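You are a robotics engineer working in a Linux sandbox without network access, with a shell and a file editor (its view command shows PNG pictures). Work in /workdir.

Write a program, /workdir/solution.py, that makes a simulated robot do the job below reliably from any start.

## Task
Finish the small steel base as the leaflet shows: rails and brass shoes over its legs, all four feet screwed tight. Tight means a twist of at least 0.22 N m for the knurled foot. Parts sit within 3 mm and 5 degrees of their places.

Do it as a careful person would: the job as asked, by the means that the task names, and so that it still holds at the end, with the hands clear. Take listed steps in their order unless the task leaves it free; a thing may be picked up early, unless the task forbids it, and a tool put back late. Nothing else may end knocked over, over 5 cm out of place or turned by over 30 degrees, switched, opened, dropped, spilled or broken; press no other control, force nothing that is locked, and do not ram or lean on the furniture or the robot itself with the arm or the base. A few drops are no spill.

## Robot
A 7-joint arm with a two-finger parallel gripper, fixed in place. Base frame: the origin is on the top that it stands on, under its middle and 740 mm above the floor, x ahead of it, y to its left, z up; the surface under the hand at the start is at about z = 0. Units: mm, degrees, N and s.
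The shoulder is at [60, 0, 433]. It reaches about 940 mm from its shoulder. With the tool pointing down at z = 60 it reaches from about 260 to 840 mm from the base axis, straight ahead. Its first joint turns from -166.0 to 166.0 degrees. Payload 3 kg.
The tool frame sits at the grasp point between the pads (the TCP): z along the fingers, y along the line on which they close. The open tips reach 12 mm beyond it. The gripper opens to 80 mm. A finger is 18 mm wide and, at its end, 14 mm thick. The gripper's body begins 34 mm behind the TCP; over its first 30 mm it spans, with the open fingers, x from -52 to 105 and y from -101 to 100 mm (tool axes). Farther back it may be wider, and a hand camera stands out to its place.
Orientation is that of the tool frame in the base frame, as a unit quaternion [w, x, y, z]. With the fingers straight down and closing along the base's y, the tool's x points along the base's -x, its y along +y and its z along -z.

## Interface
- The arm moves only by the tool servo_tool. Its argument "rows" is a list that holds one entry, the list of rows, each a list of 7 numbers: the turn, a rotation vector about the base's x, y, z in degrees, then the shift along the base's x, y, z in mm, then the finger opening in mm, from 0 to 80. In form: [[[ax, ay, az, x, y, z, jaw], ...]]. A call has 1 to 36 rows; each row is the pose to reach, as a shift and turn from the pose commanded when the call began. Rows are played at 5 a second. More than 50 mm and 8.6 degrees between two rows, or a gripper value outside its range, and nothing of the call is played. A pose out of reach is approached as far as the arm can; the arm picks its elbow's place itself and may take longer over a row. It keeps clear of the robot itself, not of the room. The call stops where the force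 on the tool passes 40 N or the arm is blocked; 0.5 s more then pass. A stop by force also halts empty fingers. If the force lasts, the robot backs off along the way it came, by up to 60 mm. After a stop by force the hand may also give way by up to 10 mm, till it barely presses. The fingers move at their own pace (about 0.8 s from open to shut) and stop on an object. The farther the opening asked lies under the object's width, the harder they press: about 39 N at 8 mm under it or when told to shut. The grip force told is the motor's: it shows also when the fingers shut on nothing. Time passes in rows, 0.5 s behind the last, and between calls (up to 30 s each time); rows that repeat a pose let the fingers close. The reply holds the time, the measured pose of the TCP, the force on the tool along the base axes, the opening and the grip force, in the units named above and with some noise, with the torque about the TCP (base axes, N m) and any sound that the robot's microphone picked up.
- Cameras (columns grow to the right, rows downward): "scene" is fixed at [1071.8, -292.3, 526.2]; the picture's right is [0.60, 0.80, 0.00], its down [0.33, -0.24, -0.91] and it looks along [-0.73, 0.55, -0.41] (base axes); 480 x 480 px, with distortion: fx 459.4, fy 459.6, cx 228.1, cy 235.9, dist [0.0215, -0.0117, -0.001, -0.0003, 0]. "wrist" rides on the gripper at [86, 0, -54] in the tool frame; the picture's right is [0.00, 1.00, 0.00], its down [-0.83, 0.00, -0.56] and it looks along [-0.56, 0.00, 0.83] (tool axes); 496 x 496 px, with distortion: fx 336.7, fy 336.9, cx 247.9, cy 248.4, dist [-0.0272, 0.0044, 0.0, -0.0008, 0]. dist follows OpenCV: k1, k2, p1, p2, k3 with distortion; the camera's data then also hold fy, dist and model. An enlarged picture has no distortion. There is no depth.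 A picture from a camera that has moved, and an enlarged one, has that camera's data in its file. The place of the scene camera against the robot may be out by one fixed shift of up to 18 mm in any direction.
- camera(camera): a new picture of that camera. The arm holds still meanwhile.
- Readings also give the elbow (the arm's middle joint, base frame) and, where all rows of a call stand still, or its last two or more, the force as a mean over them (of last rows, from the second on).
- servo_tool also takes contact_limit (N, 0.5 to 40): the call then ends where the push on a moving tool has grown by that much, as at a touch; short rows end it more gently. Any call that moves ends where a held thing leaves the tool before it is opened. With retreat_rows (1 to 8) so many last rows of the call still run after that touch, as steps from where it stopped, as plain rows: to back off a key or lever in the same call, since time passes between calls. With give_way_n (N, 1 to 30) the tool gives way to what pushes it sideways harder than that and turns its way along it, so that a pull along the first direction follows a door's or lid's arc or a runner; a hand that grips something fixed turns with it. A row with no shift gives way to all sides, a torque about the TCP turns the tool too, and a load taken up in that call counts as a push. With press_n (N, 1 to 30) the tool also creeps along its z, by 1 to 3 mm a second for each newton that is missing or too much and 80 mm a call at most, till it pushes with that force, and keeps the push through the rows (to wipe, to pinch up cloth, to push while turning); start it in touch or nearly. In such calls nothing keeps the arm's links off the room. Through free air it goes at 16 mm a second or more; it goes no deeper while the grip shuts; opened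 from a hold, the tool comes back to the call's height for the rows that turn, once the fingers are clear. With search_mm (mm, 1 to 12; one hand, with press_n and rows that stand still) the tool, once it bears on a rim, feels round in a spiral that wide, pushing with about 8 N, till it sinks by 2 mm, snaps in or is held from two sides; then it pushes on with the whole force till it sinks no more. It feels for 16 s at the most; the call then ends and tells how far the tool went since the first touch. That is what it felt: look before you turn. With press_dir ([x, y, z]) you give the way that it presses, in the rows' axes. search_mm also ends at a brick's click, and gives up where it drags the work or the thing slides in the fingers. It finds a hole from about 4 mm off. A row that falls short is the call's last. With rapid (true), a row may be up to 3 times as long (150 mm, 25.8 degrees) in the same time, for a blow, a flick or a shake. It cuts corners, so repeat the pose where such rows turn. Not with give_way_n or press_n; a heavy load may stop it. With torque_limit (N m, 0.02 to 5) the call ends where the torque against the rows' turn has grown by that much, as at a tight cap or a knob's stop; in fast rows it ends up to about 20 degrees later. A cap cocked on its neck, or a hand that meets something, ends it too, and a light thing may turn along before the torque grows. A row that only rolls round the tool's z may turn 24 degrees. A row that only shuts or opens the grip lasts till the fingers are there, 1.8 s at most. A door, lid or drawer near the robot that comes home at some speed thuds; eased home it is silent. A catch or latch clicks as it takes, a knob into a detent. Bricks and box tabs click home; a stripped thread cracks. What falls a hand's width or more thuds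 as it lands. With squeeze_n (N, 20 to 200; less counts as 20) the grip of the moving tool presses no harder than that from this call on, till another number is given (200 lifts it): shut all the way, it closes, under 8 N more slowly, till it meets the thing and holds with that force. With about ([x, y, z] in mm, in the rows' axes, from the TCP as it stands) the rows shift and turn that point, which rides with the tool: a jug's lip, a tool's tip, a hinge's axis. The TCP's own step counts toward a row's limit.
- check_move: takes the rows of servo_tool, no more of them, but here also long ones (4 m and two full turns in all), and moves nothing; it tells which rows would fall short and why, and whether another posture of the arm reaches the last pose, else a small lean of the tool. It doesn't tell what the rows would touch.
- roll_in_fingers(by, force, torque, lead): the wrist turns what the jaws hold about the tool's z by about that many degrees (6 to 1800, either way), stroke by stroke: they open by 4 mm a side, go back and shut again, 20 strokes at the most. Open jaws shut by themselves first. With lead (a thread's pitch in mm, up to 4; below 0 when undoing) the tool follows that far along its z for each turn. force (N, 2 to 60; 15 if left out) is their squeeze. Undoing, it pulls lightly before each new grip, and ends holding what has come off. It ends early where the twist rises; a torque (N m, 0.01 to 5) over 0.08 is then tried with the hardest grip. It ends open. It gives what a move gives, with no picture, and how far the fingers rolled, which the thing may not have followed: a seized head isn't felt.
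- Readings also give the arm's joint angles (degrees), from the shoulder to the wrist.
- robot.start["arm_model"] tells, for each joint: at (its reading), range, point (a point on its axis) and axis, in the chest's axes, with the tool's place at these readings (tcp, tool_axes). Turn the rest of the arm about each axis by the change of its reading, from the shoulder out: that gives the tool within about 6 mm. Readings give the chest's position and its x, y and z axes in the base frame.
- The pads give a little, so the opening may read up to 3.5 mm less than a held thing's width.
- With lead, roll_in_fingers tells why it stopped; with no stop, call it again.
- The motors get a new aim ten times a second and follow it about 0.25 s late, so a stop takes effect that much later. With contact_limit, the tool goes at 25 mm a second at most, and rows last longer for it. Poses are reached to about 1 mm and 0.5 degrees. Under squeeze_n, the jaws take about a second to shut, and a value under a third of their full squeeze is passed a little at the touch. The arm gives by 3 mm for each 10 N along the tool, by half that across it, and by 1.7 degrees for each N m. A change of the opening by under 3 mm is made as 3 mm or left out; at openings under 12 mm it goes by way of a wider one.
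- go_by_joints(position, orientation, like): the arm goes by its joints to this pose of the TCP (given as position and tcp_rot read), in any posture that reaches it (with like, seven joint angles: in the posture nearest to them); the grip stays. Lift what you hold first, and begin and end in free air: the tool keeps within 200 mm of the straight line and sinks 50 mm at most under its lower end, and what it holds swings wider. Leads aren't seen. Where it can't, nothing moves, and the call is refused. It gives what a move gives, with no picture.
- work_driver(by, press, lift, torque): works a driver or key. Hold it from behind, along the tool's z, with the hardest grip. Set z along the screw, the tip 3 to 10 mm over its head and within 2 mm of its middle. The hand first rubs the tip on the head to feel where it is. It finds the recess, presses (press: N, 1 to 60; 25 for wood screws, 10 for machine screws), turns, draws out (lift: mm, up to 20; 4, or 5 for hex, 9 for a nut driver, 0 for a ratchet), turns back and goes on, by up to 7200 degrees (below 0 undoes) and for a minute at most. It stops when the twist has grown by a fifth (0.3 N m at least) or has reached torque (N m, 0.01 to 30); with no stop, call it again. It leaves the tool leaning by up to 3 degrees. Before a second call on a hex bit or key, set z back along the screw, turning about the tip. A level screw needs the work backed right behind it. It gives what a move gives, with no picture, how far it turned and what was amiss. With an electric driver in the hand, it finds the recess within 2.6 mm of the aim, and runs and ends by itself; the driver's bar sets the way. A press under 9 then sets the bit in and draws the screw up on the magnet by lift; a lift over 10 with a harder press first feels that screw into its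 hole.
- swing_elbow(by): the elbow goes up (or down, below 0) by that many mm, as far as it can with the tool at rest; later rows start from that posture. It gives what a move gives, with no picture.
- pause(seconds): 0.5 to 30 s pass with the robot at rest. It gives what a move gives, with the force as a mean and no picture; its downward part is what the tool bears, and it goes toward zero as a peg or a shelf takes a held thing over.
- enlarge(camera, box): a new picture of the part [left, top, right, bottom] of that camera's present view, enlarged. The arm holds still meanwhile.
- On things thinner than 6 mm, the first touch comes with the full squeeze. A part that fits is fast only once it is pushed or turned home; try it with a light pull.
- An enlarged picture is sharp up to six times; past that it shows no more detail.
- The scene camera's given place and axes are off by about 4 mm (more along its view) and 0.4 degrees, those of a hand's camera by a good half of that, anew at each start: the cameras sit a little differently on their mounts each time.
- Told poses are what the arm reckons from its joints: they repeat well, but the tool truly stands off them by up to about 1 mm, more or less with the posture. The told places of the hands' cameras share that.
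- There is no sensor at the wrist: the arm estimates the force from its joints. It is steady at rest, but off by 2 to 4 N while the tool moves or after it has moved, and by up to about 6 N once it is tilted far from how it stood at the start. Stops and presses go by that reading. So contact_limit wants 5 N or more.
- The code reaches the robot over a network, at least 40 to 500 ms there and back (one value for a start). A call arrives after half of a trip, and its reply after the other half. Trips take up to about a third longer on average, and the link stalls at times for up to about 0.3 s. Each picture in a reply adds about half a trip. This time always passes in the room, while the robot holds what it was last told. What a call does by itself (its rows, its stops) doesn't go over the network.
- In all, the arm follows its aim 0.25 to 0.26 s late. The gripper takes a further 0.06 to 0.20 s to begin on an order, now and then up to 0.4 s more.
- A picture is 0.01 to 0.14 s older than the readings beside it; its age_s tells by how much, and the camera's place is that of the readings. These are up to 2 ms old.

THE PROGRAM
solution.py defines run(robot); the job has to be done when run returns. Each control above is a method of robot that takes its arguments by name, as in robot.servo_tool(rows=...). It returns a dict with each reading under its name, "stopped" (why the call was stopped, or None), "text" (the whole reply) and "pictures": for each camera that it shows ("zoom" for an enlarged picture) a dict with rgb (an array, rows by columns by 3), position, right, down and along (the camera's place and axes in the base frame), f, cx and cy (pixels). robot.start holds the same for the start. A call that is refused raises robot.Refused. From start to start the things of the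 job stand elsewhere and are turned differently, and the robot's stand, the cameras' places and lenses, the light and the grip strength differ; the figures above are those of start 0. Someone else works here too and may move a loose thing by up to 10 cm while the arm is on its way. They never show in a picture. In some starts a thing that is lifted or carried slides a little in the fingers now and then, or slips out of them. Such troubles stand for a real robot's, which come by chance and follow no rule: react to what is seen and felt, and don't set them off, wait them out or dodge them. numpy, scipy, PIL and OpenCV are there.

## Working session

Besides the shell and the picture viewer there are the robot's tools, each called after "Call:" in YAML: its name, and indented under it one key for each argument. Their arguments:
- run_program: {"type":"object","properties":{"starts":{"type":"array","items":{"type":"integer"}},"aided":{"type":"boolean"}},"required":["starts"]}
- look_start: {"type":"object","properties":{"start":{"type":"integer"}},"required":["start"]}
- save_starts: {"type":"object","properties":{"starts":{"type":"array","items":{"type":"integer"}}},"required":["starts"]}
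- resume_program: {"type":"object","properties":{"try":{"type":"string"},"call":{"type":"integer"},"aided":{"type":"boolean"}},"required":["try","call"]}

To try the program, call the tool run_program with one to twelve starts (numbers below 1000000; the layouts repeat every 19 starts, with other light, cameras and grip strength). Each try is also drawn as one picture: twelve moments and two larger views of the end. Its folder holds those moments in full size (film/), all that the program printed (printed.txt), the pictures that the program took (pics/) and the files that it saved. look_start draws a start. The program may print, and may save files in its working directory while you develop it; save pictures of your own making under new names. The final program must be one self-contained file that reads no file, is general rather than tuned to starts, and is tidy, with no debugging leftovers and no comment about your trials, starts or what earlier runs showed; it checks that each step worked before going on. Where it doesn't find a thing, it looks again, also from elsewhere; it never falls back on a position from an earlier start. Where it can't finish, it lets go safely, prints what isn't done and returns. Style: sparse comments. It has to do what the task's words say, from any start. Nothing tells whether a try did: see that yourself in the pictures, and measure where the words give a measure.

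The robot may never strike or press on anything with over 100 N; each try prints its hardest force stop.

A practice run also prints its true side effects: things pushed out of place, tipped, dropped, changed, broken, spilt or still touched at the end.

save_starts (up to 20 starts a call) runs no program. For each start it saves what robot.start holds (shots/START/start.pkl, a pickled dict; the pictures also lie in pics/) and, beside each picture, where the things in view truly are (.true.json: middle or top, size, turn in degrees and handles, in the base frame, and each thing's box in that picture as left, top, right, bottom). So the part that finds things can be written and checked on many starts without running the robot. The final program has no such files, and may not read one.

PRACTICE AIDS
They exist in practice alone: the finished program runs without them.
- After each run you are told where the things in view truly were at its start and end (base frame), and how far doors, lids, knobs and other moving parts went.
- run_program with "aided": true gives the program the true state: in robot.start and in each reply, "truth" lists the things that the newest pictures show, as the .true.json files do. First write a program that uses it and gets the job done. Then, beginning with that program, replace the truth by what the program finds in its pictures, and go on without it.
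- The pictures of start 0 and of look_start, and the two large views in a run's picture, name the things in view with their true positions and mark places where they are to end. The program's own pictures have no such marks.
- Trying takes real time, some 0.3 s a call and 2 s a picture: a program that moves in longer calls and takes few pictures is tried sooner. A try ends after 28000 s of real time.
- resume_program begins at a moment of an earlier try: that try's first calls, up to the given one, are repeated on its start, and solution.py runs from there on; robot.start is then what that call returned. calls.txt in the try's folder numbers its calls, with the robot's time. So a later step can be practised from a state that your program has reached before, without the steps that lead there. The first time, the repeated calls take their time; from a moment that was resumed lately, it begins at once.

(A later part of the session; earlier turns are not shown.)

```bash
cd /workdir; ls dev; wc -l dev/p*.py dev/dbg.py; cat dev/full.sh
```

```text
a.png
b.png
bak17
dbg.py
ds.py
e1.py
e2.py
e3.py
e4.py
e5.py
e_lib.py
ed.py
full.sh
ik.py
lg.py
m_scene0.png
m_scene12.png
m_wrist0.png
m_wrist12.png
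maps.py
mk.sh
ml.py
mont.py
mv.py
nt.sh
o1.txt
o2.txt
off.py
old_p1.py
old_p2.py
old_p3.py
p0_head.py
p1_vision.py
p2_arm.py
p3_room.py
p4_plan.py
p5_job.py
r1.py
sheet.py
sk.py
sm.sh
sp.py
st.py
t.py
tw.py
v0.py
v1.py
v10.py
v11.py
v12.py
v13.py
v14.py
v15.py
v2.py
v3.py
v4.py
v5.py
v6.py
v7.py
v8.py
v9.py
why.py
x0.py
x1.py
x2.py
x3.py
  119 dev/p0_head.py
  370 dev/p1_vision.py
  315 dev/p2_arm.py
  196 dev/p3_room.py
  315 dev/p4_plan.py
  469 dev/p5_job.py
   35 dev/dbg.py
 1819 total
#!/bin/bash
cd /workdir/dev; ./mk.sh p0_head.py p1_vision.py p2_arm.py p3_room.py p4_plan.py p5_job.py "$@"
```

```bash
cd /workdir/dev; cat p0_head.py p1_vision.py
```

```text
"""Finishes the steel base: long rails, short rails, brass shoes, then the four feet."""
import copy
import functools
import itertools

import cv2
import numpy as np
from scipy.optimize import least_squares
from scipy.spatial.transform import Rotation as Rot

LEG_TOP, SPAN_X, SPAN_Y = 140.0, 250.0, 160.0
LEGS = np.array([[x * SPAN_X / 2, y * SPAN_Y / 2, 0] for x, y in ((1, 1), (-1, 1), (-1, -1), (1, -1))])
UP = np.array([0.0, 0.0, 1.0])


def rz(deg):
    return Rot.from_euler("z", deg, degrees=True)


def ry(deg):
    return Rot.from_euler("y", deg, degrees=True)


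def wrap(deg, period=360.0):
    return (deg + period / 2) % period - period / 2


def bearing(v):
    return float(np.degrees(np.arctan2(v[1], v[0])))


def norm(v):
    return float(np.linalg.norm(v))


def angle(a, b):
    return float(np.degrees((a * b.inv()).magnitude()))


def slant(v):
    """How far a direction is off straight up."""
    return float(np.degrees(np.arctan2(norm(v[:2]), v[2])))


class Pose:
    def __init__(self, p, R=None):
        self.p = np.array(p, float)
        self.R = Rot.identity() if R is None else R

    def __call__(self, points):
        return self.R.apply(points) + self.p

    def __mul__(self, other):
        return Pose(self(other.p), self.R * other.R)

    def __add__(self, shift):
        return Pose(self.p + shift, self.R)

    def inv(self):
        return Pose(-self.R.inv().apply(self.p), self.R.inv())

    def axis(self, i):
        return self.R.as_matrix()[:, i]

    @property
    def yaw(self):
        return bearing(self.axis(0))


def spin(R):
    return Pose([0, 0, 0], R)


class Solid:
    """A box, or a cylinder along z, given by its ranges in the pose's axes."""

    def __init__(self, x, y, z, pose=Pose([0, 0, 0]), is_round=False):
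        ranges = np.array([r if np.ndim(r) else (-r, r) for r in (x, y, z)], float)
        self.half, self.is_round = np.ptp(ranges, axis=1) / 2, is_round
        self.middle, self.axes = pose(ranges.mean(1)), pose.R.as_matrix()
        self.extent = np.abs(self.axes) @ self.half

    def local(self, points):
        return (points - self.middle) @ self.axes

    def distance(self, points):
        q = np.abs(self.local(points))
        if self.is_round:
            q = np.stack([np.hypot(q[..., 0], q[..., 1]), 0 * q[..., 1], q[..., 2]], -1)
        q = q - self.half
        return np.linalg.norm(np.maximum(q, 0), axis=-1) + np.minimum(q.max(-1), 0)

    def hides(self, eye, points, spare=0.0):
        a, ray = self.local(eye), self.local(points) - self.local(eye) + 1e-9
        near, far = (-self.half - spare - a) / ray, (self.half + spare - a) / ray
        return np.maximum(np.minimum(near, far).max(-1), 0) < np.minimum(np.maximum(near, far).min(-1), 1)

    def skin(self, step):
        ticks = (np.linspace(-1, 1, int(2 * h / step) + 2) for h in self.half)
        grid = np.stack(np.meshgrid(*ticks), -1).reshape(-1, 3)
        grid = grid[np.abs(grid).max(1) == 1]
        if self.is_round:
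            grid[:, :2] /= np.maximum(np.linalg.norm(grid[:, :2], axis=1, keepdims=True), 1)
        return (grid * self.half) @ self.axes.T + self.middle


def gap(points, solids, far=40.0):
    """The least distance between the points and the solids, up to far."""
    low, high = points.min(0), points.max(0)
    for s in solids:
        if (s.middle + s.extent + max(far, 0) > low).all() and (s.middle - s.extent - max(far, 0) < high).all():
            far = min(far, s.distance(points).min())
    return far


def hidden(eye, points, solids, spare=1.0):
    return functools.reduce(np.logical_or, (s.hides(eye, points, spare) for s in solids), np.zeros(len(points), bool))


# ---------------------------------------------------------------- seeing

class View:
    """A picture and its camera; mount corrects the camera's told turn and place."""

    def __init__(self, picture, mount=np.zeros(6), fingers=()):
        self.picture, self.fingers = picture, list(fingers)
        self.rgb = np.asarray(picture["rgb"], np.float32)
        self.size = self.rgb.shape[0]
        told = Rot.from_matrix(np.array([picture[k] for k in ("right", "down", "along")]).T)
        self.pose = Pose(picture["position"], told) * Pose(mount[3:], Rot.from_rotvec(mount[:3], degrees=True))
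        self.eye, self.axes = self.pose.p, self.pose.R.as_matrix()
        self.f = np.array([picture["f"], picture.get("fy", picture["f"])])
        self.centre = np.array([picture["cx"], picture["cy"]])
        self.dist = picture.get("dist")

    @functools.lru_cache(8)
    def smooth(self, blur):
        return cv2.GaussianBlur(np.log(self.rgb + 40.0), (0, 0), blur)

    def project(self, points):
        c = (np.asarray(points, float) - self.eye) @ self.axes
        x, y = (np.clip(c[..., i] / np.maximum(c[..., 2], 1.0), -1.5, 1.5) for i in (0, 1))
        if self.dist is not None:
            k1, k2, p1, p2, k3 = self.dist
            r2 = x * x + y * y
            k = 1 + r2 * (k1 + r2 * (k2 + r2 * k3))
            x, y = x * k + 2 * p1 * x * y + p2 * (r2 + 2 * x * x), y * k + p1 * (r2 + 2 * y * y) + 2 * p2 * x * y
        return np.stack([x, y], -1) * self.f + self.centre

    def scale(self, point):
        """Pixels per mm at this point."""
        return self.f[0] / max((point - self.eye) @ self.axes[:, 2], 1.0)

    def shows(self, points, margin=2):
        uv = self.project(points)
        return ((uv > margin) & (uv < self.size - 1 - margin)).all(-1)

    def ground(self, z):
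        """Where the middle of the view meets this height."""
        return self.eye + self.axes[:, 2] * (z - self.eye[2]) / min(self.axes[2, 2], -0.3) * [1, 1, 0] + UP * (z - self.eye[2])


def sample(image, uv):
    uv = uv.astype(np.float32)
    return cv2.remap(image, uv[..., 0], uv[..., 1], cv2.INTER_LINEAR, borderMode=cv2.BORDER_REPLICATE)


def tones(rgb):
    """Log brightness, redness and blueness: light and colour cast only shift them."""
    c = np.log(rgb + 8.0)
    return np.stack([c.mean(-1), c[..., 0] - c[..., 1], c[..., 2] - c[..., 1]], -1)


class Plan:
    """A picture redrawn from straight above, true to scale at one height, less what the solids hide."""

    def __init__(self, view, centre, half, step, solids=()):
        self.step, self.corner = step, np.array([centre[0] - half, centre[1] - half, centre[2]], float)
        self.eye, n = view.eye, int(2 * half / step) + 1
        points = self.point(np.stack(np.meshgrid(np.arange(n), np.arange(n)), -1))
        blur = 0.4 * step * view.scale(np.asarray(centre, float))
        rgb = cv2.GaussianBlur(view.rgb, (0, 0), blur) if 0.6 < blur < 12 else view.rgb
        self.rgb, self.in_view = sample(rgb, view.project(points)), view.shows(points)
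        self.seen = self.in_view & ~self.shade(solids)

    def point(self, cells):
        cells = np.asarray(cells, float) * self.step
        return self.corner + np.concatenate([cells, 0 * cells[..., :1]], -1)

    def cells(self, points):
        return np.rint((points - self.corner)[:, :2] / self.step).astype(np.int32)

    def flatten(self, points):
        """Where the lines of sight through the points meet this height."""
        drop = np.maximum(self.eye[2] - points[:, 2:], 10.0)
        return self.eye + (points - self.eye) * (self.eye[2] - self.corner[2]) / drop

    def shade(self, solids):
        mask = np.zeros(self.in_view.shape, np.uint8)
        for solid in solids:
            points = solid.skin(solid.half[0] / 2 if solid.is_round else 1e4)
            if points[:, 2].max() > self.corner[2] + 3:
                points[:, 2] = np.maximum(points[:, 2], self.corner[2])
                cv2.fillConvexPoly(mask, cv2.convexHull(self.cells(self.flatten(points))), 1)
        return mask > 0

    def grain(self):
        """The direction of the edges, as a vector at twice their angle."""
        c = np.log(self.rgb + 25.0)
        gx, gy = (cv2.Sobel(c, cv2.CV_32F, *d, scale=1 / 8) for d in ((1, 0), (0, 1)))
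        a, b = (gx * gx - gy * gy).sum(-1), (2 * gx * gy).sum(-1)
        return (np.dstack([a, b]) * (self.seen / (np.hypot(a, b) + 0.003))[..., None]).astype(np.float32)

    def stamp(self, points, weights):
        cells = np.rint(points[:, :2] / self.step).astype(int)
        r = np.abs(cells).max() + 1
        stamp = np.zeros((2 * r + 1, 2 * r + 1), np.float32)
        np.add.at(stamp, (cells[:, 1] + r, cells[:, 0] + r), weights)
        return stamp

    def match(self, points, tangents):
        """How well the outline lies on edges when it is shifted to each cell."""
        twice, weight = 2 * np.arctan2(tangents[:, 1], tangents[:, 0]), np.hypot(*tangents[:, :2].T)
        return sum(cv2.filter2D(self.grain[..., i], -1, self.stamp(points, -f(twice) * weight / weight.sum()),
                                borderType=cv2.BORDER_CONSTANT) for i, f in enumerate((np.cos, np.sin)))

    def peaks(self, kind, table=None, ease=1.0):
        """Places where the outline and the tint of the kind's top both fit, the best first."""
        if table is not None:
            tint = (kind.tint(*np.moveaxis(tones(self.rgb) - table, -1, 0)) * self.seen).astype(np.float32)
            area = np.vstack([kind.face, kind.around])
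            weights = np.repeat([1 / len(kind.face), -1 / len(kind.around)], [len(kind.face), len(kind.around)])
        best, turn = np.full(self.seen.shape, -1.0, np.float32), np.zeros(self.seen.shape)
        for yaw in kind.yaws:
            score = self.match(*map(rz(yaw).apply, kind.edges))
            if table is not None:
                score += cv2.filter2D(tint, -1, self.stamp(rz(yaw).apply(area), weights), borderType=cv2.BORDER_CONSTANT)
            turn[score > best] = yaw
            best = np.maximum(best, score)
        k = 2 * int(kind.apart / self.step) + 1
        rows, cols = np.nonzero((best >= cv2.dilate(best, np.ones((k, k)))) & (best > ease * kind.least))
        return [Pose(self.point([c, r]), rz(turn[r, c])) for r, c in sorted(zip(rows, cols), key=lambda i: -best[i])]

    def align(self, kind, pose, doubt):
        """Shifts the pose to where its whole outline fits best. Gives how well, and the pose."""
        points, tangents = kind.outline(pose.inv()(self.eye))
        points, ahead = self.flatten(pose(points)), self.flatten(pose(points + 0.2 * tangents))
        n, k = len(self.seen) // 2, int(doubt / self.step)
        score = cv2.GaussianBlur(self.match(points - self.point([n, n]), ahead - points), (0, 0), 0.7)
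        score = score[n - k:n + k + 1, n - k:n + k + 1]
        row, col = np.unravel_index(score.argmax(), score.shape)
        nearer = (self.eye[2] - pose(kind.middle)[2]) / (self.eye[2] - self.corner[2])
        return score.max(), pose + np.array([col - k, row - k, 0]) * self.step * nearer


def line(a, b, step=1.5):
    a, b = np.array(a, float), np.array(b, float)
    n = max(int(norm(b - a) / step), 2)
    return a + np.outer(np.linspace(0, 1, n), b - a), np.tile((b - a) / norm(b - a), (n, 1))


def join(*edges):
    return tuple(np.vstack(e) for e in zip(*edges))


def rectangle(length, width, x=0.0, y=0.0, z=0.0, step=1.5, trim=2.0):
    a, b = length / 2, width / 2
    return join(*(line((x + trim - a, y + s * b, z), (x + a - trim, y + s * b, z), step) for s in (-1, 1)),
                *(line((x + s * a, y + trim - b, z), (x + s * a, y + b - trim, z), step) for s in (-1, 1)))


def circle(radius, x=0.0, y=0.0, z=0.0, n=40):
    t = np.arange(n) * 2 * np.pi / n
    return np.c_[x + radius * np.cos(t), y + radius * np.sin(t), z + 0 * t], np.c_[-np.sin(t), np.cos(t), 0 * t]


def patch(length, width, step=4.0):
    x, y = (np.linspace(-s / 2, s / 2, int(s / step) + 2) for s in (length, width))
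    return np.array([[a, b, 0.0] for a in x for b in y])


def crests(view, points, tangents, reach, fewest):
    """Looks reach mm, or fewest pixels, to both sides of an outline for edges that run along it.

    Gives for each point its normal in the picture and its weight, then the steps (px) and the slopes across it.
    """
    uv, scale = view.project(points), view.scale(points.mean(0))
    t = view.project(points + 0.2 * tangents) - uv
    length = np.linalg.norm(t, axis=1, keepdims=True) + 1e-9
    t /= length
    normals, steps = np.c_[-t[:, 1], t[:, 0]], np.linspace(-1, 1, 41) * max(reach * scale, fewest)
    spacing = steps[1] - steps[0]
    image = view.smooth(round(max(1.0, 0.9 * spacing), 1))

    def slopes(uv):
        along = np.linspace(-1, 1, 5) * max(0.4 * scale, 2.0)
        profile = np.mean([sample(image, (uv + a * t)[:, None] + steps[:, None] * normals[:, None]) for a in along], 0)
        return np.linalg.norm(np.gradient(profile, axis=1), axis=2) * max(1.5, spacing) / spacing

    slope, grain = slopes(uv), np.median(slopes(np.random.default_rng(0).uniform(0, view.size, uv.shape)))
    crest = np.pad((slope[:, 1:-1] >= slope[:, :-2]) & (slope[:, 1:-1] > slope[:, 2:]), ((0, 0), (1, 1)))
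    return normals, length[:, 0] / (0.2 * scale), steps, slope, crest, grain


def visible(view, outline, pose, solids):
    points, tangents = outline(pose.inv()(view.eye))
    keep = view.shows(pose(points), 4) & ~hidden(view.eye, pose(points), [*solids, *view.fingers])
    return points[keep], pose.R.apply(tangents[keep])


FLANK = 0


def support(view, outline, pose, solids=(), give=0.45):
    """The share of the outline that lies on sharp edges, for each direction in the picture."""
    points, tangents = visible(view, outline, pose, solids)
    if len(points) < 12:
        return np.zeros(8)
    normals, weight, steps, slope, crest, grain = crests(view, pose(points), tangents, 4 * give, 9)
    near = np.abs(steps) < give * view.scale(pose(points).mean(0)) + 0.8
    k = int(max(max(5, FLANK * view.scale(pose(points).mean(0))) / (steps[1] - steps[0]), 4))
    flanks = np.lib.stride_tricks.sliding_window_view(np.pad(slope, ((0, 0), (k, k)), "edge"), k + 1, 1).min(2)
    found = np.clip(((slope - 2.0 * np.maximum(flanks[:, k:], flanks[:, :-k]) - 1.5 * grain) * crest)[:, near].max(1) / 0.012, 0, 1)
    weight = weight[:, None] * (normals @ circle(1, n=16)[0][:8, :2].T) ** 2
    return found @ weight / (weight.sum(0) + 0.5)


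def fit(view, outline, pose, slack, reaches, solids=(), give=0.45):
    """Moves the pose till its outline lies on the picture's edges. Gives the least share found, and the pose.

    slack: how far it may shift (mm) and turn (degrees) along its own axes; reaches: how far edges are sought.
    """
    slack, x = np.array(slack, float), np.zeros(6)

    def moved(x):
        return pose * Pose(x[:3] * slack[:3], Rot.from_rotvec(x[3:] * slack[3:], degrees=True))

    for reach in reaches:
        own, tangents = visible(view, outline, moved(x), solids)
        if len(own) < 12:
            return 0.0, pose
        points, n = moved(x)(own), np.arange(len(own))
        normals, weight, steps, slope, crest, grain = crests(view, points, tangents, reach, 4)
        i = 1 + np.argmax((crest * np.sqrt(np.maximum(slope - 2 * grain, 0)) * np.exp(-(steps / steps[-1]) ** 2))[:, 1:-1], axis=1)
        left, mid, right = slope[n, i - 1], slope[n, i], slope[n, i + 1]
        uv, scale = view.project(points), view.scale(points.mean(0))
        offset = (steps[i] + (steps[1] - steps[0]) * np.clip(0.5 * (left - right) / (left - 2 * mid + right - 1e-9), -1, 1)) / scale
        jac = np.array([((view.project(moved(x + d)(own)) - uv) * normals).sum(1) for d in np.eye(6) * 0.01]).T / (0.01 * scale)
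        weight = weight * np.clip((mid - 2.2 * grain) / 0.02, 0, 1) * crest[n, i] * 30 / (weight.sum() * (0.25 * reach) ** 2)
        step = np.zeros(6)
        for width in np.geomspace(0.6, 0.2, 6) * reach:
            trust = weight / (1 + ((offset - jac @ step) / max(width, 0.7 / scale)) ** 2) ** 2
            step = np.linalg.solve(jac.T @ (jac * trust[:, None]) + np.eye(6), jac.T @ (trust * offset) - x)
        x = x + step
    return support(view, outline, moved(x), solids, give).min(), moved(x)


def best_of(fits):
    return max(fits, key=lambda f: f[0])


def box_edges(size, radius, eye):
    """The edges of a box with rounded edges, its top at z = 0, as seen from the eye."""
    core, middle, edges = size / 2 - radius, -UP * size[2] / 2, []
    for along, signs in itertools.product(range(3), itertools.product((-1, 1), repeat=2)):
        u, (a, b) = np.eye(3)[along], np.eye(3)[[along - 1, along - 2]] * np.array(signs)[:, None]
        centre = middle + core * (a + b)
        out = np.cross(u, eye - centre)
        out *= np.sign(out @ (a + b)) / (norm(out) + 1e-9)
        faces = [side for side in (a, b) if (eye - centre) @ side > radius]
        if len(faces) == 2:
            front = max(faces, key=lambda side: (eye - centre) @ side)
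            out = (a + b + front) / np.sqrt(5)
        if faces:
            points, tangents = line(*(centre + radius * out + s * u * (core - 1) for s in (-1, 1)), 1.0)
            edges.append((points, tangents * (0.5 if len(faces) == 2 or (eye - centre) @ faces[0] < 0.5 * norm(eye) else 1)))
    return join(*edges)


def turned_edges(profile, eye, n):
    """The outline of a convex turned shape, given by radii and heights from the top down, as seen from the eye."""
    corners = np.array([(0, profile[0][1]), *profile, (0, profile[-1][1])], float)
    edges = []
    for before, (r, z), after in zip(corners, corners[1:], corners[2:]):
        points, tangents = circle(r, z=z, n=n)
        out, up = points[:, :2] @ eye[:2] / r - r, eye[2] - z
        faces = [dr * up - dz * out > 0 for dr, dz in ((r, z) - before, after - (r, z))]
        edges.append((points[faces[0] != faces[1]], tangents[faces[0] != faces[1]]))
        if after[0] == r and norm(eye[:2]) > max(r, 0.25 * abs(up)):
            for side in (-1, 1):
                p = rz(bearing(eye) + side * np.degrees(np.arccos(r / norm(eye[:2])))).apply([r, 0, 0])
                edges.append(line(p + UP * z, p + UP * after[1], 1.3))
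    return join(*edges)


def foot_outline(eye):
    edges, others = [], []
    for profile, n in (([(16.5, 0), (18, -2), (18, -14)], 80), ([(8.5, -16), (8.5, -20)], 36),
                       ([(3.7, -21), (3.7, -33.5), (2.9, -35)], 18)):
        points, tangents = turned_edges(profile, eye, n)
        rays = points[:, None] + np.linspace(1, 45, 30)[:, None] * ((eye - points) / norm(eye))[:, None]
        keep = ~np.any([s.distance(rays).min(1) < 0.5 for s in others] or [np.zeros(len(points))], axis=0)
        edges.append((points[keep], tangents[keep]))
        others.append(Solid(profile[1][0], profile[1][0], (profile[-1][1], profile[0][1]), is_round=True))
    return join(*edges)


def shoe_outline(eye):
    edges, height, aside = [box_edges(SHOE.size, 1.3, eye)], SHOE.size[2], norm(eye[:2])
    if eye[2] > 0.2 * aside:
        edges.append(circle(4.87, n=60))
    if -height - eye[2] > 0.2 * aside:
        edges.append(rectangle(25.4, 25.4, z=-height, step=2.0))
    return join(*edges)


def soft(x):
    return np.clip(0.5 + x, 0.0, 1.0)


class Kind:
    """A sort of thing. Its frame lies in the middle of its top face, with x along its length.

    edges, face and tint describe its top; rests lists how it can lie: its tilt and the height of its middle.
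    """

    def __init__(self, name, size, edges, tint=None, yaws=(0,), least=1.0, step=2.0, apart=16.0, holes=(), face=None,
                 outline=None, rests=None, middle=None, sure=0.62):
        self.name, self.size, self.edges, self.tint, self.yaws = name, np.array(size, float), edges, tint, yaws
        self.least, self.step, self.apart, self.outline = least, step, apart, outline or (lambda eye: edges)
        self.sure = sure
        self.middle, self.rests = -UP * (middle or size[2] / 2), rests or [(0, size[2] / 2)]
        self.face = patch(size[0] - 6, size[1] - 6) if face is None else face
        self.around = rectangle(size[0] + 12, size[1] + 12, step=4)[0]
        for x, width in holes:
            self.face = self.face[np.abs(self.face - [x, 0, 0]).max(1) > width / 2 + 2]
            self.around = np.vstack([self.around, patch(width - 5, width - 5, 3) + [x, 0, 0]])

    def lying(self, xy, yaw, tilt, height):
        return Pose([xy[0], xy[1], height], rz(yaw) * ry(tilt)) * Pose(-self.middle)


def rail_outline(span, upper, lower, eye):
    """upper and lower are the weights of the two edges of a wall that is in view."""
    edges, drop = [], 13 / (max(eye[2], 1) + 13)
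    for x, half, facing in ((0, (span / 2 + 28, 22), 1), (span / 2, (13, 13), -1), (-span / 2, (13, 13), -1)):
        for out in np.array([[1, 0, 0], [-1, 0, 0], [0, 1, 0], [0, -1, 0]]):
            middle, along = [x, 0, -0.55] + out * [*half, 0], np.cross(UP, out) * [half[0] - 1.5, half[1] - 1.5, 0]
            points, tangents = line(middle - along, middle + along, 1.0 if facing < 0 or out[0] else 2.5)
            wall = facing * (eye - middle) @ out * drop > 0.7
            edges.append((points, tangents * (upper if wall else 1)))
            if wall:
                through = np.abs(points + (eye - points) * drop - [x, 0, 0])[:, :2].max(1) < (12.3 if facing < 0 else 1e4)
                edges.append((points[through] - 12.9 * UP, tangents[through] * lower))
    return join(*edges)


def rail(name, span, weights, tint):
    holes = [(s * span / 2, 26) for s in (-1, 1)]
    edges = join(rectangle(span + 55.6, 43.6), *(rectangle(w, w, x, step=0.8) for x, w in holes))
    return Kind(name, (span + 56, 44, 14), edges, tint, range(0, 180, 3), 0.85, 2.5, 30, holes,
                outline=functools.partial(rail_outline, span, *weights), sure=0.44)


LONG = rail("long walnut rail", SPAN_X, (0.35, 1.0),
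            lambda light, red, blue: soft(-5 * light - 1.2) * soft(20 * red - 0.8) * soft(10 * blue + 2))
SHORT = rail("short maple rail", SPAN_Y, (1.0, 0.25),
             lambda light, red, blue: np.clip(2 * light - 5 * blue, -0.4, 1.2) * soft(10 * blue + 3))
SHOE = Kind("brass shoe", (29.95, 29.95, 34.6), join(rectangle(29.8, 29.8, step=1), circle(4.87, n=60)),
            lambda light, red, blue: np.maximum(soft(-8 * blue - 1.4), soft(6 * light - 1.8)),
            range(0, 90, 10), 1.1, 1.5, holes=[(0, 8)], outline=shoe_outline, rests=[(0, 17.3), (90, 15), (180, 17.3)])
FOOT = Kind("foot", (36, 36, 35), circle(17.5),
            lambda light, red, blue: 2 * soft(-6 * light - 1.2) * soft(20 * blue - 2) * soft(20 * red + 3.4),
            face=join(circle(5, n=8), circle(10, n=16), circle(14, n=16))[0], least=1.2,
            outline=foot_outline, rests=[(0, 27), (96, 18), (180, 8)], middle=8)
RACK = Kind("rack", (240, 40, 19), rectangle(240, 40), lambda light, red, blue: soft(-15 * red - 2.4),
            range(0, 180, 4), 1.0, 3.0, 100)
BASE = Kind("base", (274, 184, LEG_TOP),
            join(*(line((-105, s * y, 0), (105, s * y, 0)) for s in (-1, 1) for y in (69, 91)),
                 *(line((s * x, -60, 0), (s * x, 60, 0)) for s in (-1, 1) for x in (114, 136))),
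            yaws=range(0, 180, 3), least=0.45, apart=60)
RING = Kind("ring", (13, 13, 1), join(circle(6.5), circle(4.15)), least=0.4, step=0.4, apart=5)
BORE = Kind("shoe's bore", (10, 10, 1), circle(4.87, n=60), least=0.35, step=0.4, apart=5)
HEAD = Kind("foot's head", (36, 36, 14), circle(17), least=0.25, step=0.8, apart=6,
            outline=functools.partial(turned_edges, [(16.5, 0), (18, -2), (18, -14)], n=80))
RAILS = (LONG, SHORT)
```

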